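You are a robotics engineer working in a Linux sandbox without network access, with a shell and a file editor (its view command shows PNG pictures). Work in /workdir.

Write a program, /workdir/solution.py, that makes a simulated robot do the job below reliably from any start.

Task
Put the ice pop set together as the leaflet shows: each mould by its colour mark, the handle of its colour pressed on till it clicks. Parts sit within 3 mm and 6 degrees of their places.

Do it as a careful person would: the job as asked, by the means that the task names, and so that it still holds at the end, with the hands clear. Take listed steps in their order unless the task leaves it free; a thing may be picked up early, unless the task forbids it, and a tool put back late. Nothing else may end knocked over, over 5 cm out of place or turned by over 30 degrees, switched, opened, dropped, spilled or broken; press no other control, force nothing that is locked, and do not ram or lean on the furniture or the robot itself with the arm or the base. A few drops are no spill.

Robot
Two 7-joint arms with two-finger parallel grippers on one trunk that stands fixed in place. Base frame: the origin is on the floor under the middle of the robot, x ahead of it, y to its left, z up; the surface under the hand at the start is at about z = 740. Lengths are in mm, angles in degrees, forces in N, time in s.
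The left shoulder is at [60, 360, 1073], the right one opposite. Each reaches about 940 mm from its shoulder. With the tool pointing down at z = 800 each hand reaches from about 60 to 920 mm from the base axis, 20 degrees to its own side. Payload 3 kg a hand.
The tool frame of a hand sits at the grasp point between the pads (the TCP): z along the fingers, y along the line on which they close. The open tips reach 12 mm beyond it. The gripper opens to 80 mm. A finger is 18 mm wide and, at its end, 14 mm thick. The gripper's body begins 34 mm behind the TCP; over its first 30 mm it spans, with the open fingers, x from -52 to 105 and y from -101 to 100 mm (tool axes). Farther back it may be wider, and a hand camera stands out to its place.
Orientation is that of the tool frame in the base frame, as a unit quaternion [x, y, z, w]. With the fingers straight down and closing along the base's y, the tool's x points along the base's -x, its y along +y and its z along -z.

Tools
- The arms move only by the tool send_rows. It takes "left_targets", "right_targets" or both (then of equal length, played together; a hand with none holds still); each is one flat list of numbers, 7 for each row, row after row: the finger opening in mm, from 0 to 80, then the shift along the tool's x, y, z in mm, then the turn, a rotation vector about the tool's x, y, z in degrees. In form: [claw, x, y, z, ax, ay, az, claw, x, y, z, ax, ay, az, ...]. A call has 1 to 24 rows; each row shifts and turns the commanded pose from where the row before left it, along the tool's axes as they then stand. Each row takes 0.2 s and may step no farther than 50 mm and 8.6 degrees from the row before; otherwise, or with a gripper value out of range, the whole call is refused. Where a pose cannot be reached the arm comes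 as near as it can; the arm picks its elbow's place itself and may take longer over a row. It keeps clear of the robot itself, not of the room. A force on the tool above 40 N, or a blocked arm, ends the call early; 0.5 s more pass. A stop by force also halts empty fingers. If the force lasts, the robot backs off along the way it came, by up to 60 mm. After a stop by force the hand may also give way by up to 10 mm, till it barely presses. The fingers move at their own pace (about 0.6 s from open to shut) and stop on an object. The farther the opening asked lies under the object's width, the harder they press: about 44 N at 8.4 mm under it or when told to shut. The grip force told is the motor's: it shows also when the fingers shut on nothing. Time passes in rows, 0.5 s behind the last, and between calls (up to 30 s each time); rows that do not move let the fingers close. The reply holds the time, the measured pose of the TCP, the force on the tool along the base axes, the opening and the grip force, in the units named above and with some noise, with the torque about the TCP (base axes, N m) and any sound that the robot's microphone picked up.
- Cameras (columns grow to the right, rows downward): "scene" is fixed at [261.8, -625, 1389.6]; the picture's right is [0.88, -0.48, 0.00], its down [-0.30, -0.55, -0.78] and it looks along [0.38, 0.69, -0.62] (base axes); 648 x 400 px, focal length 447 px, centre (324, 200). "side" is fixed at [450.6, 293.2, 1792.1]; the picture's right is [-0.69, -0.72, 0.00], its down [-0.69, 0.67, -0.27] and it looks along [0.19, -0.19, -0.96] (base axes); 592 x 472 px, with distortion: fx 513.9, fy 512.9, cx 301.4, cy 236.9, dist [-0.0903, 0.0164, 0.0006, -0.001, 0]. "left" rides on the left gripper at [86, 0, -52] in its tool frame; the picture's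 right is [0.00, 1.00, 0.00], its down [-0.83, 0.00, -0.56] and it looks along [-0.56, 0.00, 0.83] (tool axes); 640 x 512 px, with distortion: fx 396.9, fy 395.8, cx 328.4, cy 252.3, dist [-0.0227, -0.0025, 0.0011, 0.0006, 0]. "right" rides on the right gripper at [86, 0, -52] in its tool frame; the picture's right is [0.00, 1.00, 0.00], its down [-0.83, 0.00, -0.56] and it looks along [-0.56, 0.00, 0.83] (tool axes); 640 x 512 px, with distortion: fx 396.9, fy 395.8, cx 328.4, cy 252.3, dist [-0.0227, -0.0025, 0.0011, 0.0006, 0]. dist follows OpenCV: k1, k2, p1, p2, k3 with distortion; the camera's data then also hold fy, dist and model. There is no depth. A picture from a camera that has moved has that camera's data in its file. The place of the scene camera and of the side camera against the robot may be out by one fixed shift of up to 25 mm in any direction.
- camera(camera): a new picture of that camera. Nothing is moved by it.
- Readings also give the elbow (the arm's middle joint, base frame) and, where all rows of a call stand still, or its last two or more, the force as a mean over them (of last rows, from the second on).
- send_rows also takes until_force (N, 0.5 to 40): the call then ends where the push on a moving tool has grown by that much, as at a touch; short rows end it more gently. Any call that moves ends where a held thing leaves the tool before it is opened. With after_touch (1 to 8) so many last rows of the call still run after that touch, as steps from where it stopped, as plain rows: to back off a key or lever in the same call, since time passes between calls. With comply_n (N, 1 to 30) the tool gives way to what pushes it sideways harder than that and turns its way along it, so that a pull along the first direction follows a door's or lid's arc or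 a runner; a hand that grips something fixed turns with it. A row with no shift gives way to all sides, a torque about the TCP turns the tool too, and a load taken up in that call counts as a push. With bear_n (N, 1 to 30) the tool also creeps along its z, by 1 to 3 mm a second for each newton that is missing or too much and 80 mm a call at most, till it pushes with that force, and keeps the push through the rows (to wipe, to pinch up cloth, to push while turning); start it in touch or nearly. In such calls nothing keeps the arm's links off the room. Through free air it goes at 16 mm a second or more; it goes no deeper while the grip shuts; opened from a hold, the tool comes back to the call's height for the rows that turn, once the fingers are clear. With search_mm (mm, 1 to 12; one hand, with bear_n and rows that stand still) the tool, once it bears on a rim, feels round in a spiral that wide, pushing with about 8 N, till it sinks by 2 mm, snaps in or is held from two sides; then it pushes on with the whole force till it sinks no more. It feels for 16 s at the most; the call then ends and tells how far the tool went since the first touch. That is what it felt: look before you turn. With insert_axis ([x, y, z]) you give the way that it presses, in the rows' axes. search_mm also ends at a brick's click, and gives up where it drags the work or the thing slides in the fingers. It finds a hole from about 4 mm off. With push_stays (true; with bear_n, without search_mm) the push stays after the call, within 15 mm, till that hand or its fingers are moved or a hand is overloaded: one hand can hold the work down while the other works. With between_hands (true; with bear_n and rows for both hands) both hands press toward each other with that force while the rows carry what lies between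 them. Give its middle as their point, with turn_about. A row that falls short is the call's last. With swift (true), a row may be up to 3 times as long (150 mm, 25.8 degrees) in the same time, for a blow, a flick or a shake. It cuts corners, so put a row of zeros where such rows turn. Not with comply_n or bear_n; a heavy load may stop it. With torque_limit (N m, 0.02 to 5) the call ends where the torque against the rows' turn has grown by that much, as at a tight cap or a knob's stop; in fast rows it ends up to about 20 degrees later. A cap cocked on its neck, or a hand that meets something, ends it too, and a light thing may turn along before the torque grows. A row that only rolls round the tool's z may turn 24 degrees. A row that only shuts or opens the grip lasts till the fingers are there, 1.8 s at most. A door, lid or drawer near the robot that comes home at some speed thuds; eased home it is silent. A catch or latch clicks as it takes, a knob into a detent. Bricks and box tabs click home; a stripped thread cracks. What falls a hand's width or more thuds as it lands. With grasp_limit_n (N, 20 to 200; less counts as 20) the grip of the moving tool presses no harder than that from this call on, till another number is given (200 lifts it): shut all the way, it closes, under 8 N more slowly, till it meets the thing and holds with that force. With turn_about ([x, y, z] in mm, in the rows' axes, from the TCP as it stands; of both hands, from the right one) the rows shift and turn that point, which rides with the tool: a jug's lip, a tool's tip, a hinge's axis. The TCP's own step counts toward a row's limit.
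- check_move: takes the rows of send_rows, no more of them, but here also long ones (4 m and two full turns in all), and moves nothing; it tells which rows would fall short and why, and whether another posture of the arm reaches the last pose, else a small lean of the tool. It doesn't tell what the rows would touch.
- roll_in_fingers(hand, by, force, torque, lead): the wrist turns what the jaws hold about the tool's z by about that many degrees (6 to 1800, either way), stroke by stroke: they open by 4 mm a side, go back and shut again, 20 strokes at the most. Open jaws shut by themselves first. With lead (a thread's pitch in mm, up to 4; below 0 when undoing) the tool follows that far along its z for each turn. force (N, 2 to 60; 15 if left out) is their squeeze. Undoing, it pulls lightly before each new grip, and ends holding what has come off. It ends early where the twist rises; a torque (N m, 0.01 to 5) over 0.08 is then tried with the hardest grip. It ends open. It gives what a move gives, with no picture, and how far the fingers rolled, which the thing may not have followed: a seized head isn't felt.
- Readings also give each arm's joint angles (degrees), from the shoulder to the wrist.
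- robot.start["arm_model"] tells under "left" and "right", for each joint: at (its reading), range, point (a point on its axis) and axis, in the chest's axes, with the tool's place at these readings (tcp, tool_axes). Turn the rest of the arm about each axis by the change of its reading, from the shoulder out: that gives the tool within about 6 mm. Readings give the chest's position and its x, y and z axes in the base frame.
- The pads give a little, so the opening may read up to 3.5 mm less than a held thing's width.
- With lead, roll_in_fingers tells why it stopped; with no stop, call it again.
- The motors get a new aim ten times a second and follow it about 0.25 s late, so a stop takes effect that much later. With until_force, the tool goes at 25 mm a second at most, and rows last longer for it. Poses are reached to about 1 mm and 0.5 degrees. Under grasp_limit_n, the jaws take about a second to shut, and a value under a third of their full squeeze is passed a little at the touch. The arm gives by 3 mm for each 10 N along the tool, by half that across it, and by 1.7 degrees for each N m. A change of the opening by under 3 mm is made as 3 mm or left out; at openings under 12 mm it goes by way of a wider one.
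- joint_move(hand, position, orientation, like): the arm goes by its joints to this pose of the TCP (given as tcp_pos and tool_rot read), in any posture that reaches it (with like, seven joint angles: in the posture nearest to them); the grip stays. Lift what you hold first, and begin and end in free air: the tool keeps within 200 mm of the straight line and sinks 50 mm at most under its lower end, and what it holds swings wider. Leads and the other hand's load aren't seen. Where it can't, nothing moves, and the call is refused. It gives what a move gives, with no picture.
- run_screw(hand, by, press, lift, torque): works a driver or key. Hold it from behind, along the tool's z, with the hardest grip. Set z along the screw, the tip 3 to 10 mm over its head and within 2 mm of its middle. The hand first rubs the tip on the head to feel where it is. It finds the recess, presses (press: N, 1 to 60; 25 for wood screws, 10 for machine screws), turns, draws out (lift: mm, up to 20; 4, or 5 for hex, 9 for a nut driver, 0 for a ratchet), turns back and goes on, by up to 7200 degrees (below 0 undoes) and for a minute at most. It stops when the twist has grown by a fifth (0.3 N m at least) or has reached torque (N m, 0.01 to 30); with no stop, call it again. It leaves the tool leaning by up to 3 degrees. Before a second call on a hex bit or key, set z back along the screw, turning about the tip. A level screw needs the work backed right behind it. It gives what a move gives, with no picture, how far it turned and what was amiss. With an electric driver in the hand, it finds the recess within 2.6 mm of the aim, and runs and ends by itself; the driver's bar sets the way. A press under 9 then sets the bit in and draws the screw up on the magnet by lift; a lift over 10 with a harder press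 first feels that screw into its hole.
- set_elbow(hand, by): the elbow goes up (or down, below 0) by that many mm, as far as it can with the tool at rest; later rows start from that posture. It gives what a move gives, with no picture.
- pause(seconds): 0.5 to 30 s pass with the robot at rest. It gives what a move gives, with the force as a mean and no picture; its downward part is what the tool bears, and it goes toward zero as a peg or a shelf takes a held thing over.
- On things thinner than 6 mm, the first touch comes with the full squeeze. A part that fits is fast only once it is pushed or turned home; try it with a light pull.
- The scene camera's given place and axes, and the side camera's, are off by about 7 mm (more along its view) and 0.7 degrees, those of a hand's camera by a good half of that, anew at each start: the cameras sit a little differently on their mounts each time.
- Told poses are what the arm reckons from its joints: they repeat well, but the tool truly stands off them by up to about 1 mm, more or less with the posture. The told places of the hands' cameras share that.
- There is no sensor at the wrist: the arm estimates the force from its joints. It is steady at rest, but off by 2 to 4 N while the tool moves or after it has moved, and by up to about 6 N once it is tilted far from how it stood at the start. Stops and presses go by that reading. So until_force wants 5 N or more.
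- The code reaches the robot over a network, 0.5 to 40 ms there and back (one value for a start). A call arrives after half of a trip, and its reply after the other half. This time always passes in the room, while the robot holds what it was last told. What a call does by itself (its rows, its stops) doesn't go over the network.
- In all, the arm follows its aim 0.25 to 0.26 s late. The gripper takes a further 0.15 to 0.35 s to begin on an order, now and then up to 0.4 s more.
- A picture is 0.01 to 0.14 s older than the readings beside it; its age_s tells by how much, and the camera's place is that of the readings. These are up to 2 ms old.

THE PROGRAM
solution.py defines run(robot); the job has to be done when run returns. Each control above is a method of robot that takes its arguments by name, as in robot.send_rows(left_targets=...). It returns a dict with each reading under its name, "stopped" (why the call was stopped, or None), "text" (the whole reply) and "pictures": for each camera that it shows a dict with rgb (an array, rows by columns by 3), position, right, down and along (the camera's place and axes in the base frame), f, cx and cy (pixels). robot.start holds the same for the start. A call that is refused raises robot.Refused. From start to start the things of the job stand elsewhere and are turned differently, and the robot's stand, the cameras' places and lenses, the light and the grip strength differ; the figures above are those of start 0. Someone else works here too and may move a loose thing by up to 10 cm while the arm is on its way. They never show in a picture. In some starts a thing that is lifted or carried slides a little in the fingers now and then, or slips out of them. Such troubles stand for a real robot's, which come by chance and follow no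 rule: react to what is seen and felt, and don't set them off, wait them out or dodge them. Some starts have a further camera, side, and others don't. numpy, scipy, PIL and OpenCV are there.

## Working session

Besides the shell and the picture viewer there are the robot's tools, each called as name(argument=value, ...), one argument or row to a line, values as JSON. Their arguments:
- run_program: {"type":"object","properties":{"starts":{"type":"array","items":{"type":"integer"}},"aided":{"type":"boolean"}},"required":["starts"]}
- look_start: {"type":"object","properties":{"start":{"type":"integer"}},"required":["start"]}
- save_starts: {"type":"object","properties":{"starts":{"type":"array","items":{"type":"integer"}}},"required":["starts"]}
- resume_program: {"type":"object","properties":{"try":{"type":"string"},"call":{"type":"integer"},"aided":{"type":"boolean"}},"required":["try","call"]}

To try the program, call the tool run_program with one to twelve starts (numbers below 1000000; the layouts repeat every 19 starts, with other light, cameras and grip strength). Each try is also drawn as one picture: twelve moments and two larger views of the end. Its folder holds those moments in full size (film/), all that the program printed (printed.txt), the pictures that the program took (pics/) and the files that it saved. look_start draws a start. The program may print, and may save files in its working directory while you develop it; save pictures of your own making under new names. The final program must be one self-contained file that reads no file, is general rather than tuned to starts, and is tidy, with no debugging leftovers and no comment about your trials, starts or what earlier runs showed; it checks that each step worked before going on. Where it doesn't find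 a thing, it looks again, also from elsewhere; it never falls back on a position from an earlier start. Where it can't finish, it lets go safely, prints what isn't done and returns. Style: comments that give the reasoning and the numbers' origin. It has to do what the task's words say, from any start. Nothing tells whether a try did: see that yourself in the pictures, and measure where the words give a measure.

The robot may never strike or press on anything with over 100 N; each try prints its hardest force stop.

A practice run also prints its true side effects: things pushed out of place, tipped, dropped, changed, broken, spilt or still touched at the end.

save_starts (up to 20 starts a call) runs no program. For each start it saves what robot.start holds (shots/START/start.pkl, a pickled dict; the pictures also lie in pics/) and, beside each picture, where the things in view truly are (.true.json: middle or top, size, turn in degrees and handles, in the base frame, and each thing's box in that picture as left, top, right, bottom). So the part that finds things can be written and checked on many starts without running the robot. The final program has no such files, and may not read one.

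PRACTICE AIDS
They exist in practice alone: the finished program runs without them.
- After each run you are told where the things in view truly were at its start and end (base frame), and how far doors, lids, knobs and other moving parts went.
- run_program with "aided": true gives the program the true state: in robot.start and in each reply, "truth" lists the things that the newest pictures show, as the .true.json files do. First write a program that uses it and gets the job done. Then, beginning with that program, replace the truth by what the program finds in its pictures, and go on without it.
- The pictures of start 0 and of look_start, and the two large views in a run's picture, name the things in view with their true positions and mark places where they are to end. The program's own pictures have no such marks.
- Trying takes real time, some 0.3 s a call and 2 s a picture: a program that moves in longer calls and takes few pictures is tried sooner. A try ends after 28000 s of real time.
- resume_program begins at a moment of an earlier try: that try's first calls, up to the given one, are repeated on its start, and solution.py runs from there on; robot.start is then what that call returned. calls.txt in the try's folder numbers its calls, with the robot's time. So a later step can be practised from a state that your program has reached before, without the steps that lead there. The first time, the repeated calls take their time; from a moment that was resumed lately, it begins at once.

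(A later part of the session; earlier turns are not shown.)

```bash
cd /workdir && cat src/d_*.py src/e_*.py src/f_*.py
```

```text
# ---------------------------------------------------------------------------------------------
# Arms
# ---------------------------------------------------------------------------------------------

class Kinematics:
    """One arm's joints, from the robot's own arm model."""

    # An easy posture with the elbow up and the tool down, and how much straying from it counts.
    EASY = np.array([10., 15, 0, 110, 0, 55, -10])
    STRAY = np.array([.7, .5, 1.1, .5, .8, .7, .35]) / 90

    def __init__(self, start, side):
        model = start['arm_model'][side]
        chest = frame(start['chest axes'], start['chest position'])
        self.at = np.array(model['at'])
        self.low, self.high = np.transpose(model['range'])
        self.points = moved(chest, np.array(model['point']))
        self.axes = unit(np.array(model['axis']) @ chest[:3, :3].T)
        self.tool = chest @ frame(model['tool_axes'], model['tcp'])
        self.crosses = np.cross(np.eye(3), self.axes[:, None])
        # Boxes round the upper arm, the forearm, the housing at its end and the wrist, each with
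        # the number of the joint that carries it.
        shoulder, elbow, wrist = self.points[[1, 3, 5]]
        upper = frame([np.cross(self.axes[3], self.axes[2]), self.axes[3], self.axes[2]], shoulder)
        upper_length = (inv(upper) @ np.r_[elbow, 1])[2]
        along = self.axes[4] * np.sign(self.axes[4] @ (wrist - elbow))
        fore = frame([np.cross(self.axes[5], along), self.axes[5], along], wrist)
        out = unit(np.cross(self.axes[5], self.tool[:3, 2]))
        out *= np.sign(out @ (self.points[6] - wrist))
        last = frame([out, np.cross(self.tool[:3, 2], out), self.tool[:3, 2]], wrist)
        self.bodies = np.array([upper @ box(-70, 70, -70, 70, 0, upper_length), shift(*elbow) @ slab(150, 150, -75, 75),
                                fore @ box(-60, 60, -60, 60, -384, -150), fore @ box(-55, 55, -120, 120, -200, 55),
                                last @ box(-50, 135, -55, 55, -80, 55)])
        self.carriers = [2, 2, 4, 4, 5]

    def links(self, joints):
        """How each link has moved from the model's posture (postures x 7 x 4 x 4)."""
        angle = np.radians(joints - self.at)[..., None, None]
        turned = np.eye(3) + np.sin(angle) * self.crosses + (1 - np.cos(angle)) * (self.crosses @ self.crosses)
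        out = np.zeros(joints.shape + (4, 4))
        out[..., :3, :3], out[..., 3, 3] = turned, 1
        out[..., :3, 3] = self.points - (turned @ self.points[..., None])[..., 0]
        for joint in range(1, 7):
            out[:, joint] = out[:, joint - 1] @ out[:, joint]
        return out

    def tools(self, joints):
        return self.links(joints)[:, 6] @ self.tool

    def boxes(self, joints, load):
        """Boxes of the arm in each posture, followed by those of `load` (given in the tool frame)."""
        links = self.links(joints)
        return np.concatenate([links[:, self.carriers] @ self.bodies, links[:, 6:] @ self.tool @ load], 1)

    def strain(self, joints):
        """How awkward each posture is: far from the easy one, near a stop or nearly stretched out."""
        room = np.minimum(joints - self.low, self.high - joints)
        return ((((joints - self.EASY) * self.STRAY) ** 2).sum(-1) + (np.maximum(0, 1 - room / 25) ** 2).sum(-1) * 2
                + np.maximum(0, 1 - (joints[..., 3] - 35) / 25) ** 2)

    def solve(self, targets, seeds, ease=.25, rounds=36):
        """Postures for the targets by damped least squares, and whether each got there."""
        # 8 degrees are kept from every stop, and the elbow stays 12 short of straight (at 27).
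        low, high = self.low + 8, self.high - 8
        low[3] = 39
        joints = np.clip(seeds, low, high)
        for count in range(rounds + 1):
            links = self.links(joints)
            tools = links[:, 6] @ self.tool
            # A degree of turn counts like 3.5 mm of shift: the tool is about 200 mm from the wrist.
            error = np.c_[targets[:, :3, 3] - tools[:, :3, 3], untwist(targets @ inv(tools))[:, 3:] * 3.5]
            if count == rounds:
                return joints, norm(error, axis=1) < 1.5
            axes = (links[..., :3, :3] @ self.axes[..., None])[..., 0]
            points = (links[..., :3, :3] @ self.points[..., None])[..., 0] + links[..., :3, 3]
            rates = np.concatenate([np.cross(axes, tools[:, None, :3, 3] - points) * np.pi / 180, axes * 3.5], -1)
            # The spare joint eases the posture, except in the last rounds.
            wish = ((self.EASY - joints) * (self.STRAY * 90) ** 2 + 2 * np.maximum(0, low + 17 - joints)
                    - 2 * np.maximum(0, joints - high + 17)) * (ease if count < rounds - 6 else 0)
            for _ in range(2):
                rest = error - (wish[:, None] @ rates)[:, 0]
                gain = np.linalg.solve(np.swapaxes(rates, 1, 2) @ rates + .1 * np.eye(6), rest[..., None])
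                step = wish + (rates @ gain)[..., 0]
                stuck = ((joints <= low) & (step < 0)) | ((joints >= high) & (step > 0))
                if not stuck.any():
                    break
                rates, wish = rates * ~stuck[..., None], wish * ~stuck
            step /= np.maximum(1, np.abs(step).max(1, keepdims=True) / 25)
            joints = np.clip(joints + step, low, high)

    def postures(self, targets, near):
        """Several postures for each target (targets x 6 x 7) and their strain (inf: not reached)."""
        seeds = np.array([near] + [self.EASY + [0, 0, 0, 0, bend, 0, roll] for bend, roll in
                                   ((0, 70), (0, -130), (90, -110), (-90, 60), (130, 20))])
        joints, reached = self.solve(np.repeat(targets, len(seeds), 0), np.tile(seeds, (len(targets), 1)))
        strain = np.where(reached, self.strain(joints), np.inf)
        return joints.reshape(-1, len(seeds), 7), strain.reshape(-1, len(seeds))



class Trouble(Exception):
    """A step did not work as planned; the job looks again and tries anew."""


# The arm's force reading is off by up to 6 N, so this is about the least that surely is a touch.
TOUCH = 9.


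class Hand:
    """One arm with its gripper and camera: readings, moves, and what it holds."""

    def __init__(self, robot, readings, world, side):
        self.robot, self.readings, self.world, self.side = robot, readings, world, side
        self.arm, self.camera = Kinematics(robot.start, side), Camera()
        self.other = None
        self.aim = self.pose          # the commanded pose, from which the next rows start
        self.order = 80.              # the opening last asked for
        self.part = None
        self.grasp = None             # pose of the tool in the frame of the held part
        self.snapped = False          # a click has been heard in one of its calls
        self.outward = 1 if side == 'left' else -1
        # It waits high over its own end of the table.
        self.home = shift(450, 420 * self.outward, 1060) @ turn(y=180)
        self.home_posture = self.arm.solve(self.home[None], self.arm.EASY[None])[0][0]

    pose = property(lambda self: frame(Rotation.from_quat(self.read('tool_rot')).as_matrix().T, self.read('tcp_pos')))
    joints = property(lambda self: self.read('joint angles'))
    opening = property(lambda self: float(self.read('gripper_width')))
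    part_pose = property(lambda self: self.pose @ inv(self.grasp))

    def read(self, name):
        return np.array(self.readings[f'{self.side}_{name}'], float)

    def call(self, control, **arguments):
        try:
            reply = getattr(self.robot, control)(**arguments)
        except self.robot.Refused as refusal:
            raise Trouble(f'the {self.side} arm refused {control}: {refusal}')
        self.readings.update(reply)
        self.snapped |= 'snap' in reply['text']
        return reply

    def photo(self):
        """Take a picture and let the world model check itself against it."""
        picture = self.call('camera', camera=self.side)['pictures'][self.side]
        other = self.other
        robot = np.concatenate([self.pose @ gripper(self.opening)[:2 * len(FINGER)],
                                other.arm.boxes(other.joints[None], gripper(other.opening))[0]])
        view = View(picture, self.camera, robot, [(hand.part, hand.part_pose) for hand in (self, other) if hand.part])
        self.world.add(view)
        return view

    def load(self):
        """Boxes of the gripper and of what it holds, in the tool frame."""
        own = gripper(self.opening)
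        return np.concatenate([own, inv(self.grasp) @ self.part.shape.boxes]) if self.part else own

    def obstacles(self, without=None):
        """What a plan for this hand must avoid: the things, and the other arm at its waiting place."""
        other = self.other
        return np.concatenate([self.world.boxes(without), other.arm.boxes(other.home_posture[None], other.load())[0]])

    def check_hold(self):
        """Jaws that have shut to under 1.2 mm hold nothing: the thinnest piece, the stick, is 3 mm."""
        if self.part and self.opening < 1.2:
            part, near, self.part = self.part, self.part_pose[:3, 3], None
            self.world.forget(part, near)
            raise Trouble(f'the {part} slipped out of the {self.side} hand')

    def rows(self, target, step):
        """Rows along the straight line from the commanded pose to the target."""
        six = untwist(inv(self.aim) @ target)
        count = int(max(1, np.ceil(norm(six[:3]) / step), np.ceil(norm(six[3:]) / 7)))
        spin = six[3:] / count
        return [[self.order, *(six[:3] / count) @ turn(*spin * k)[:3, :3], *spin] for k in range(count)]

    def still(self, count):
        return [[self.order, 0, 0, 0, 0, 0, 0]] * count

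    def send(self, rows, **options):
        return self.call('send_rows', **{self.side + '_targets': [float(v) for row in rows for v in row]}, **options)

    def arrive(self, reply, target):
        """Note where a move has left the commanded pose. After a stop, emptied jaws get time to shut."""
        self.aim = self.pose if reply['stopped'] else target
        if reply['stopped'] and self.part:
            self.send(self.still(4))
        self.check_hold()

    def line(self, target, step=15., **options):
        """Go straight to the target and come to rest. Returns the reply; it tells of a stop."""
        rows = self.rows(target, step) + self.still(0 if options else 2)
        for first in range(0, len(rows), 24):
            reply = self.send(rows[first:first + 24], **options)
            if reply['stopped']:
                break
        self.arrive(reply, target)
        return reply

    def creep(self, target):
        """Go straight to the target, ready to stop at a touch. Returns whether it got there."""
        reply = self.line(target, step=5., until_force=TOUCH)
        distance, angle = apart(self.pose, target)
        return not reply['stopped'] and distance < 2.5 and angle < 2

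    def jaws(self, opening):
        if opening != self.order:
            self.order = float(opening)
            self.send(self.still(1))

    def options(self, path, around):
        """For tool paths (stops x paths x 4 x 4): the best posture at the first stop from which the arm
        can follow the path with its links clear, and its cost (inf: there is none)."""
        joints, cost = self.arm.postures(path[0], self.joints)
        which, seed = np.nonzero(np.isfinite(cost))
        now, strain = joints[which, seed], cost[which, seed]
        for targets in path if len(which) else []:
            later, reached = self.arm.solve(targets[which], now, ease=0, rounds=7)
            free = clearance(self.arm.boxes(later, GRIPPER[:0]), around, 8) >= 8
            smooth = np.abs(later - now).max(1) < 40
            now, strain = later, np.where(reached & free & smooth, np.maximum(strain, self.arm.strain(later)), np.inf)
        cost[which, seed] = .3 * strain + np.abs(joints[which, seed] - self.joints).max(1) / 1000
        return joints[np.arange(len(cost)), cost.argmin(1)], cost.min(1)

    def route(self, goal):
        """Postures that lead to the goal posture without touching anything, or None."""
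        start, load, other = self.joints, self.load(), self.other
        around = np.concatenate([self.world.boxes(), other.arm.boxes(other.joints[None], other.load())[0]])
        ends = np.array([start, goal])
        room = clearance(self.arm.boxes(ends, load), around) - 1.5

        def is_clear(*route):
            # Keep 20 mm clear; near the two ends, nearly as much as there is room there.
            for first, last in zip(route, route[1:]):
                postures = np.linspace(first, last, int(np.abs(last - first).max() / 1.5) + 2)
                margin = np.minimum(20, (room + .4 * np.abs(postures[:, None] - ends).max(-1)).min(1))
                if (clearance(self.arm.boxes(postures, load), around, 20) < margin).any():
                    return False
            return True

        if is_clear(start, goal):
            return [goal]
        # Detours: at each end a step up, back or outwards, and in between a high posture.
        away = np.array([-40, 60 * self.outward, 0])
        asides = []
        for posture, tool in zip(ends, self.arm.tools(ends)):
            targets = np.array([shift(z=50) @ tool, shift(z=120) @ tool, shift(z=220) @ tool, tool @ shift(z=-70),
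                                tool @ shift(z=-150), shift(z=100) @ tool @ shift(z=-70), shift(-90, 0, 60) @ tool,
                                shift(*away + [0, 0, 120]) @ tool, shift(*away * 2 + [0, 0, 200]) @ tool])
            found, reached = self.arm.solve(targets, np.tile(posture, (len(targets), 1)), ease=0)
            asides.append([[]] + [[one] for one in found[reached] if is_clear(posture, one)])
        high = np.array([[-10, -15, 0, 125, 0, 70, 0], [-35, -10, 0, 120, 0, 70, 0], [35, -10, 0, 120, 0, 70, 0]], float)
        high[:, 6] = (start[6] + goal[6]) / 2
        routes = [[start] + first + middle + last + [goal] for middle in [[]] + [[one] for one in high]
                  for first in asides[0] for last in asides[1]]
        routes.sort(key=lambda route: np.abs(np.diff(route, axis=0)).max(1).sum() + 5 * len(route))
        return next((route[1:] for route in routes if is_clear(*route)), None)

    def leg(self, target, posture):
        """One leg of a route: by the joints or, if the robot finds no such way, by rows along the same path."""
        try:
            reply = self.call('joint_move', hand=self.side, position=target[:3, 3].tolist(), like=posture.tolist(),
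                              orientation=Rotation.from_matrix(target[:3, :3]).as_quat().tolist())
        except Trouble:
            for tool in [*self.arm.tools(np.linspace(self.joints, posture, 6)[1:-1]), target]:
                reply = self.line(tool)
                if reply['stopped']:
                    break
        self.arrive(reply, target)
        if reply['stopped']:
            raise Trouble(f'the {self.side} arm was stopped: {reply["stopped"]}')

    def travel(self, target, posture):
        """Go through free air to the target pose."""
        route = self.route(posture)
        if route is None:
            raise Trouble(f'the {self.side} arm has no free way')
        # Short legs keep the robot's own path close to the one that was checked.
        stops = []
        for start, end in zip([self.joints] + route, route):
            stops.extend(np.linspace(start, end, int(np.abs(end - start).max() / 60) + 2)[1:])
        for stop, tool in zip(stops, [*self.arm.tools(np.array(stops))[:-1], target]):
            self.leg(tool, stop)
        # The arm needs some 0.3 s to settle, and a picture may be 0.14 s old.
        self.send(self.still(1))
        self.check_hold()
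        if apart(self.pose, target)[0] > 5:
            self.aim = self.pose
            raise Trouble(f'the {self.side} arm fell short')

    def park(self):
        if np.abs(self.joints - self.home_posture).max() > 10:
            self.travel(self.home, self.home_posture)


# ---------------------------------------------------------------------------------------------
# The model of the table
# ---------------------------------------------------------------------------------------------

class Part:
    """A mould or a handle."""

    def __init__(self, colour, shape):
        self.colour, self.shape = colour, shape
        self.pose = None         # where it rests; None while it is held or lost
        self.near = None         # where to look for it first
        self.doubted = False     # a picture has not shown it at its pose
        self.since = 0           # number of the first view that still shows it as it is
        self.clicked = False
        self.done = False
        self.failures = []       # (step, hand, grasp) of what did not work

    def __str__(self):
        return f'{self.colour} {self.shape.name}'

    def penalty(self, step, hand, grasps):
        """Extra cost for grasps like those with which this step has failed."""
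        cost = np.zeros(len(grasps))
        for failed_step, failed_hand, grasp in self.failures:
            if (failed_step, failed_hand) == (step, hand):
                distance, angle = apart(grasp, grasps)
                cost += np.maximum(0, 1 - distance / 40 - angle / 60)
        return cost


class World:
    """Where everything is, as far as the pictures have told."""

    def __init__(self):
        self.parts = [Part(colour, shape) for shape in (MOULD, HANDLE) for colour in COLOURS]
        self.stand = self.drainer = self.leaflet = self.holes = None
        self.tray = np.zeros((0, 4, 4))
        # Until it has been seen, the arms keep out of all the room that the set may fill.
        self.unseen = [box(450, 900, -600, 700, TABLE, TABLE + 120), box(840, 1100, -280, 350, TABLE, TABLE + 270)]
        self.views, self.count = [], 0

    def fixtures(self):
        return np.concatenate([ROOM[:0]] + [pose @ boxes for pose, boxes in (
            (self.stand, STAND), (self.drainer, DRAINER), (self.leaflet, LEAFLET)) if pose is not None])

    def boxes(self, without=None):
        parts = [part.pose @ part.shape.boxes for part in self.parts if part.pose is not None and part is not without]
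        return np.concatenate([ROOM, np.reshape(self.unseen, (-1, 4, 4)), self.fixtures(), self.tray] + parts)

    def seat(self, part):
        return self.stand @ shift(*self.holes[part.colour]) @ shift(z=part.shape.seat)

    def is_seated(self, part):
        """Whether the part is seen within the task's 3 mm and 6 degrees, plus 1.5 mm for the error of sight."""
        distance, angle = apart(part.pose, self.seat(part) @ np.array([turn(), turn(z=180)]))
        return distance[0] < 4.5 and angle.min() < 6

    def set_stand(self, stand):
        self.stand = stand
        for part in self.parts:
            if part.done:
                part.pose = self.seat(part)

    def rest(self, part, pose):
        """Note where a part has been seen; a handle is done only if it has clicked, too."""
        if part.pose is None or change(pose, part.pose) > 8:
            part.failures = [failure for failure in part.failures if failure[0] != 'pick']
        part.pose, part.near, part.doubted = pose, pose[:3, 3], False
        part.done = self.is_seated(part) and (part.shape is MOULD or part.clicked)
        if part.done:
            part.pose = self.seat(part)

    def forget(self, part, near):
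        part.pose, part.near, part.doubted, part.since, part.done = None, near, False, self.count, False

    def doubt(self, part):
        """The newest view has not shown the part at its pose; older ones no longer count for it."""
        part.doubted, part.since = True, self.count - 1

    def places(self, view):
        """(part, pose) of all that is known to be there in a view."""
        return [(part, part.pose) for part in self.parts if part.pose is not None] + list(view.loads)

    def sight(self, view, part, slack=1., searching=False):
        """A view prepared for a part. A search must not take the leaflet's prints for it."""
        others = [(other, pose) for other, pose in self.places(view) if other is not part]
        twins = [(other.shape.pieces, pose) for other, pose in others if other.colour == part.colour]
        twins.append(([MARK_PIECES[norm(HOLES - self.holes[part.colour], axis=1).argmin()]], self.stand))
        if searching:
            twins.append(([moved(LEAFLET[0], CUBE)], self.leaflet))
        blockers = np.concatenate([view.robot, self.fixtures()] + [pose @ other.shape.boxes for other, pose in others])
        return Sight(view, part.colour, blockers, twins, slack)

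    def add(self, view):
        """Keep a new view, and doubt each part of which it misses much."""
        view.number, self.count = self.count, self.count + 1
        self.views = self.views[-15:] + [view]
        for part in self.parts:
            if part.pose is not None and not part.doubted and view.inside(view.project(part.pose[None, :3, 3]))[0]:
                shown, missing, _ = self.sight(view, part).overlap(part.shape, part.pose)
                if missing > max(300, shown):
                    self.doubt(part)

    def locate(self, part):
        """Seek a part in the views that count for it. Returns a place worth a closer look, if it is not sure."""
        views = [view for view in self.views if view.number >= part.since]
        if len(views) < 2:
            return None
        pose, score = None, 0
        if part.pose is not None:
            showing = [view for view in views if view.inside(view.project(part.pose[None, :3, 3]))[0]]
            if len(showing) >= 2:
                pose, score = best_fit(part.shape, [part.pose], [self.sight(view, part) for view in showing])
        if score < GOOD_FIT:
            found = search(part.shape, [self.sight(view, part, searching=True) for view in views])
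            pose, score = max((pose, score), found, key=lambda fit: fit[1])
        if score > FAIR_FIT:
            self.rest(part, pose)
        return pose[:3, 3] if .2 < score <= FAIR_FIT else None

    def fit_stand(self, views, stand, anchor=False):
        """Fit the stand, with what is seated in it, to the views. Returns its pose and the share that fits."""
        seated = [part for part in self.parts if part.done]
        pieces = MARK_PIECES + [moved(inv(self.stand) @ part.pose, piece) for part in seated for piece in part.shape.pieces]
        sights = []
        for view in views:
            others = [(part, pose) for part, pose in self.places(view) if part not in seated]
            blockers = np.concatenate([view.robot, stand @ shift(z=-.3) @ STAND] + [pose @ part.shape.boxes for part, pose in others])
            sights.append(Sight(view, 'any', blockers, [(part.shape.pieces, pose) for part, pose in others]))
        return refine(pieces, stand, sights, 10, ON_TABLE, anchor=anchor)

    def fit_drainer(self, views, drainer):
        blockers = np.concatenate([self.stand @ STAND, drainer @ DRAINER[1:]])
        sights = [Sight(view, 'teal', np.concatenate([view.robot, blockers])) for view in views]
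        return refine(FOOT_PIECES, drainer, sights, 10, ON_TABLE)

    def lay_tray(self):
        """The tray is a low slab under the moulds: its rim is 26 mm beyond them at the most."""
        poses = np.array([part.pose for part in self.parts if part.shape is MOULD and part.pose is not None and not part.done])
        if len(poses):
            way = np.median(poses[:, :2, 2], 0)
            place = flat(0, 0, np.degrees(np.arctan2(way[1], way[0])))
            points = moved(inv(place) @ poses, MOULD.points).reshape(-1, 3)
            low, high = points.min(0) - 28, points.max(0) + 28
            self.tray = (place @ box(low[0], high[0], low[1], high[1], 0, TRAY_HEIGHT))[None]
```

```bash
cd /workdir && cat src/g_*.py
```

```text
# ---------------------------------------------------------------------------------------------
# Planning. A cost of 1 is about the risk of one hand-over; inf means that it cannot be done.
# ---------------------------------------------------------------------------------------------

TURNS = twist(np.c_[np.zeros((2000, 3)), Rotation.random(2000, random_state=0).as_rotvec(degrees=True)])
# The hands meet low over the free front of the table, so that a part that slips stays on it.
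MEETING_SPOTS = np.array([[x, y, z] for x in (460, 530) for y in (-130, 0, 130) for z in (860, 920, 980, 1040)], float)
# The jaws open 4 mm a side to let go of a seated part: its neighbours are near.
RELEASE = 8.


def swept(tools, load, around, ways):
    """Least gap of a load (one, or one for each tool pose) at the tool poses moved by each of the ways."""
    room = np.full(len(tools), 10.)
    load = np.broadcast_to(load, (len(tools),) + load.shape[-3:])
    for way in ways:
        open_ = room > 0
        room[open_] = np.minimum(room[open_], clearance(way(tools[open_])[:, None] @ load[open_], around, 10))
    return room


BACKWARDS = [lambda tools, by=by: tools @ shift(z=-by) for by in (0, 15, 35, STANDOFF)]
UPWARDS = [lambda tools, by=by: shift(z=by) @ tools for by in (0, 20, 50, 90)]


def plan_placing(hand, part, grasps, widths):
    """For each grasp: the cost of placing the part with it, the part's pose on the stand when it is
    let go, and the arm's posture above that."""
    world, shape = hand.world, part.shape
    around = hand.obstacles(without=part)
    gaps, halves = np.transpose(list(itertools.product(shape.gaps, (0, 180))))
    releases = np.array([shift(z=gap) @ world.seat(part) @ turn(z=half) for gap, half in zip(gaps, halves)])
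    release, grasp = np.nonzero(np.ones((len(releases), 1)) * (grasps[:, 2, 2] < .3) * (grasps[:, 2, 3] > 15))
    tools = releases[release] @ grasps[grasp]
    room = swept(tools, gripper(widths, widths + RELEASE)[grasp], around, UPWARDS)
    free = room > 2
    release, grasp, tools, room = release[free], grasp[free], tools[free], room[free]
    costs, postures = np.full((len(releases), len(grasps)), np.inf), np.zeros((len(releases), len(grasps), 7))
    if free.any():
        hovers = twist(np.outer(shape.hover - gaps[release], [0, 0, 1, 0, 0, 0])) @ tools
        postures[release, grasp], cost = hand.options([hovers, tools], around)
        # A mould should slide as little as may be; a handle is best pressed along the fingers.
        lean = np.degrees(np.arccos(np.clip(-tools[:, 2, 2], -1, 1)))
        cost += (gaps[release] - shape.gaps[0]) / 25 if shape is MOULD else (lean / 55) ** 2
        costs[release, grasp] = cost + .6 * np.maximum(0, 1 - room / 6)
    best = costs.argmin(0)
    return (costs.min(0) + part.penalty('place', hand, grasps), inv(world.stand) @ releases[best],
            postures[best, np.arange(len(grasps))])


def passing_costs(shape, grasps, widths):
    """Cost of a hand-over from each of these grasps to each plain grasp of the other hand."""
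    givers = grasps[:, None] @ gripper(widths, widths + PLAY)
    takers = shape.grasps[shape.grasps.plain]
    # With the tools less than 70 degrees apart the wrists would meet; 120 suits both arms.
    angles = np.degrees(np.arccos(np.clip(grasps[:, :3, 2] @ takers.pose[:, :3, 2].T, -1, 1)))
    costs = np.where(angles > 70, 1 + takers.cost + np.abs(angles - 120) / 200, np.inf)
    for column, taker in zip(costs.T, takers):
        some = np.isfinite(column)
        room = clearance(givers[some], taker.pose @ gripper(taker.width, taker.width + PLAY), 10)
        column[some] += np.where(room > 3, .5 * (1 - room / 10), np.inf)
    return costs


@functools.cache
def listed_passing_costs(shape):
    return passing_costs(shape, shape.grasps.pose, shape.grasps.width)


def prospects(hands, part):
    """For each hand and listed grasp: the cost of getting the part into place from there, with up
    to three hand-overs."""
    grasps = part.shape.grasps
    placing = {hand: plan_placing(hand, part, grasps.pose, grasps.width)[0] for hand in hands}
    costs = placing
    for _ in range(3):
        taking = {hand: (costs[hand] + part.penalty('take', hand, grasps.pose))[grasps.plain] for hand in hands}
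        costs = {hand: np.minimum(placing[hand], (listed_passing_costs(part.shape) + taking[hand.other]).min(1))
                 for hand in hands}
    return costs


def way_out(part, tool, width, around):
    """The best two shifts that take a gripped part out of its place, and their cost: straight up,
    or first along the part, along the fingers or sideways, as from under the drainer's top."""
    sideways = [[reach * np.cos(angle), reach * np.sin(angle), 5] for reach in (25, 60) for angle in np.arange(12) * np.pi / 6]
    firsts = np.array([[0, 0, 55], *np.outer([55, -55], part.pose[:3, 2]), -55 * tool[:3, 2]] + sideways)
    lasts = firsts * [1, 1, 0] + [0, 0, 95]
    shares = np.array([.05, .12, .25, .4, .6, .8, 1])[:, None, None]
    stops = np.concatenate([shares * firsts, firsts + shares * (lasts - firsts)])
    shifts = twist(np.concatenate([stops, 0 * stops], -1)).reshape(-1, 1, 4, 4)
    boxes = part.pose @ part.shape.boxes
    # The part touches what it rests on, and may seem to overlap it by the error of sight.
    part_room = clearance(shifts @ boxes, around, 6) - min(0, clearance(boxes[None], around)[0])
    room = np.minimum(part_room + 1, clearance(shifts @ tool @ gripper(width), around, 6)).reshape(len(stops), -1)
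    costs = 1.5 * np.maximum(0, 1 - room / 6).mean(0) + np.maximum(0, 1 - room.min(0)) + norm(firsts[:, :2], axis=1) / 300
    best = costs.argmin()
    return [shift(*firsts[best]), shift(*lasts[best])], costs[best] if room.min(0)[best] > -2 else np.inf


def pick_obstacles(hand, part):
    """A mould may lie on the tray even if that has been moved, so the fingers stay above a rim's height."""
    around = hand.obstacles(without=part)
    floor = flat(*part.pose[:2, 3], 0) @ slab(170, 170, 0, TRAY_HEIGHT)
    return np.concatenate([around, floor[None]]) if part.shape is MOULD else around


def plan_pick(hands, part):
    """The hand, grasp and way out with the least cost up to the part's place, or None.

    Next to the drainer the wide palm may need the tool skewed; the part then turns square to the pads.
    """
    listed, later = part.shape.grasps, prospects(hands, part)
    index, skew = np.transpose(list(itertools.product(range(len(listed)), range(-32, 33, 8))))
    back = twist(np.outer(listed.back[index], [0, 0, 1, 0, 0, 0]))
    grasps = listed.pose[index] @ back @ twist(np.outer(skew, [0, 0, 0, 1, 0, 0])) @ inv(back)
    widths, tools = listed.width[index], part.pose @ grasps
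    openings = widths + PLAY + .4 * np.abs(skew)
    choices = []
    for hand in hands:
        around = pick_obstacles(hand, part)
        cost = listed.cost[index] + np.abs(skew) / 20 + later[hand][index] + part.penalty('pick', hand, grasps)
        some = np.flatnonzero(np.isfinite(cost) & (tools[:, 2, 2] < -.2))
        some = some[swept(grasps[some], gripper(openings[some]), part.shape.boxes, BACKWARDS) > 1]
        room = swept(tools[some], gripper(widths[some], openings[some]), around, BACKWARDS)
        cost[some] += np.where(room > .3, 2 * np.maximum(0, 1 - room / 6) ** 2, np.inf)
        some = some[np.isfinite(cost[some])]
        if len(some):
            postures, strain = hand.options([tools[some] @ shift(z=-STANDOFF), tools[some], shift(z=95) @ tools[some]], around)
            choices += [(total, hand, k, posture) for total, k, posture in zip(cost[some] + strain, some, postures)]
    best, least = None, np.inf
    for cost, hand, k, posture in sorted(choices, key=lambda choice: choice[0])[:60]:
        if cost < least:
            shifts, extra = way_out(part, tools[k], widths[k], hand.obstacles(without=part))
            if cost + extra < least:
                least = cost + extra
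                best = SimpleNamespace(hand=hand, grasp=grasps[k], square=listed.pose[index[k]], width=widths[k],
                                       opening=openings[k], posture=posture, way_out=shifts, cost=least)
    return best


def plan_meeting(giver, take):
    """Where the hands can meet for the other one's grasp `take`: the part's pose and both postures, or None."""
    taker, around, back = giver.other, giver.world.boxes(), shift(z=-STANDOFF)
    giving, taking = gripper(giver.opening, giver.opening + PLAY), gripper(take.width, take.width + PLAY)
    if min(swept(giver.grasp[None], giving, take.pose @ taking, BACKWARDS),
           swept(take.pose[None], taking, giver.grasp @ giving, BACKWARDS)) < 3:
        return None
    # Each hand is at ease pointing forward, down and toward the other.
    ease = sum((TURNS @ grasp)[:, :3, 2] @ unit(np.array([.3, -.75 * hand.outward, -.6]))
               for hand, grasp in ((giver, giver.grasp), (taker, take.pose)))
    turns = TURNS[np.argsort(-ease)[:60]]
    poses = np.array([shift(*spot) @ one for spot in MEETING_SPOTS for one in turns])
    load = np.concatenate([giver.grasp @ giver.load(), giver.grasp @ back @ giving, take.pose @ back @ taking, take.pose @ taking])
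    poses = poses[clearance(poses[:, None] @ load, around) >= 25]
    poses = poses[np.argsort(poses[:, 2, 3], kind='stable')[:600]]
    if not len(poses):
        return None
    holding, first = giver.options([poses @ giver.grasp, poses @ giver.grasp @ back], around)
    coming, second = taker.options([poses @ take.pose @ back, poses @ take.pose], around)
    costs = first + second + (poses[:, 2, 3] - TABLE) / 200
    for k in np.argsort(costs)[:40]:
        if np.isfinite(costs[k]):
            there = taker.arm.solve(poses[k:k + 1] @ take.pose, coming[k:k + 1], ease=0, rounds=7)[0]
            arms = giver.arm.boxes(holding[k:k + 1], giving), taker.arm.boxes(there, taking)
            links = len(giver.arm.bodies)
            if all(clearance(one[:, :links], other[0])[0] > 10 for one, other in (arms, arms[::-1])):
                return SimpleNamespace(pose=poses[k], holding=holding[k], coming=coming[k], take=take)
    return None


def plan_hand_over(giver, limit):
    """The best hand-over that gets the held part into place for less than `limit`, or None."""
    part, taker = giver.part, giver.other
    grasps = part.shape.grasps
    later = prospects((giver, taker), part)[taker] + part.penalty('take', taker, grasps.pose)
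    costs = passing_costs(part.shape, giver.grasp[None], np.array([giver.opening]))[0] + later[grasps.plain]
    meetings = (plan_meeting(giver, grasps[grasps.plain][k]) for k in np.argsort(costs)[:20] if costs[k] < limit)
    return next((meeting for meeting in meetings if meeting), None)


def plan_put_down(hand):
    """A tool pose that lays the held part low on a free place of the table, and the posture above it."""
    tools, load = TURNS[TURNS[:, 2, 2] < -.6], hand.load()
    tools[:, 2, 3] = TABLE + 3 - moved(tools[:, None] @ load, CUBE)[..., 2].min((1, 2))
    tools = tools[np.argsort((tools @ inv(hand.grasp))[:, 2, 3])[:60]]
    tools = np.concatenate([shift(x, y * hand.outward) @ tools for x in (430, 490) for y in (-50, 100, 250)])
    around = hand.obstacles()
    postures, costs = hand.options([shift(z=80) @ tools, tools], around)
    costs += (tools @ inv(hand.grasp))[:, 2, 3] / 20 + np.where(swept(tools, load, around[1:], UPWARDS) >= 10, 0, np.inf)
    if not np.isfinite(costs.min()):
        raise Trouble(f'there is no free place to lay the {hand.part} down')
    return tools[costs.argmin()], postures[costs.argmin()]


# Turns of the tool for pictures from above, and for pictures from the side.
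LOOKING = np.array([turn(z=yaw) @ turn(y=180 + pitch) @ turn(x=roll)
                    for yaw in range(-120, 121, 20) for pitch in (-20, 0, 17, 34, 55) for roll in (-30, 0, 30)])
WATCHING = np.array([turn(z=yaw) @ turn(y=180 + pitch) @ turn(x=roll)
                     for yaw in range(-150, 151, 15) for pitch in (-8, -20, -32, -44) for roll in (-20, 0, 20)])


def viewpoints(hand, turns, spot, distance, around):
    """For each turn of the tool: its pose and the arm's posture with the camera aimed at the spot,
    the cost of that, and the direction of sight."""
    # The fingers fill the picture's lower corners, so the spot is put a little above the middle.
    cameras = turns @ HAND_CAMERA
    ways = cameras[:, :3, :3] @ unit(np.array([0, -.12, 1]))
    tools = turns.copy()
    tools[:, :3, 3] = spot - ways * distance - cameras[:, :3, 3]
    postures, costs = hand.options([tools], around)
    costs += np.where(clearance(hand.arm.boxes(postures, hand.load()), around, 20) >= 20, 0, np.inf)
    return tools, postures, costs, ways


def hidden_shares(tools, costs, points, blockers):
    """For each tool pose that can be taken: the share of the points that its camera cannot see."""
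    origins = (tools @ HAND_CAMERA)[:, :3, 3]
    return np.array([np.mean(first_hit(origin, points - origin, blockers) < .97) if np.isfinite(cost) else 1.
                     for origin, cost in zip(origins, costs)])


def plan_look(hand, points, distance, earlier, roll):
    """Cost, tool pose and posture for a picture of the points from another side than the earlier
    views; with `roll`, also with the camera turned another way."""
    spot = points.mean(0)
    tools, postures, costs, ways = viewpoints(hand, LOOKING, spot, distance, hand.obstacles())
    costs += np.maximum(0, np.degrees(np.arccos(-ways[:, 2])) - (35 if earlier else 15)) / 15
    costs += 2 * hidden_shares(tools, costs, points, hand.world.fixtures())
    for view in earlier:
        before = unit(spot - view.pose[:3, 3])
        costs += np.maximum(0, 45 - np.degrees(np.arccos(np.clip(ways @ before, -1, 1)))) / 25
        costs += roll * np.maximum(0, 100 - apart(view.pose, tools @ HAND_CAMERA)[1]) / 25
    best = costs.argmin()
    return costs[best], tools[best], postures[best]


def plan_watch(hand, low):
    """Tool pose and posture from which the other hand sees the held part and the stand, and stays
    clear of this hand on its way down to the tool pose `low`; or None.

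    A part can slide and swing only across the jaws' line, which the holding hand's own camera sees
    edge on. So the other one looks along that line as nearly as it can.
    """
    world, part = hand.world, hand.part
    down = hand.arm.solve(low[None], hand.joints[None], ease=0, rounds=12)[0][0]
    arm = hand.arm.boxes(np.linspace(hand.joints, down, 3), np.concatenate([hand.load(), gripper(80.)]))
    spot = (hand.part_pose[:3, 3] + world.seat(part)[:3, 3]) / 2
    plans = []
    for distance in (270, 340):
        tools, postures, costs, ways = viewpoints(hand.other, WATCHING, spot, distance, np.concatenate([world.boxes(), *arm]))
        costs += 4 * np.maximum(0, .8 - np.abs(ways @ hand.pose[:3, 1])) + distance / 200
        costs += 3 * hidden_shares(tools, costs, moved(hand.part_pose, part.shape.points[:30]), hand.pose @ gripper(hand.opening))
        # Seen more flatly than 25 degrees, the marks on the stand shrink to a few pixels.
        costs += 5 * np.maximum(0, .42 + ways[:, 2])
        plans.append((costs.min(), tools[costs.argmin()], postures[costs.argmin()]))
    cost, tool, posture = min(plans, key=lambda plan: plan[0])
    return (tool, posture) if np.isfinite(cost) else None
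```

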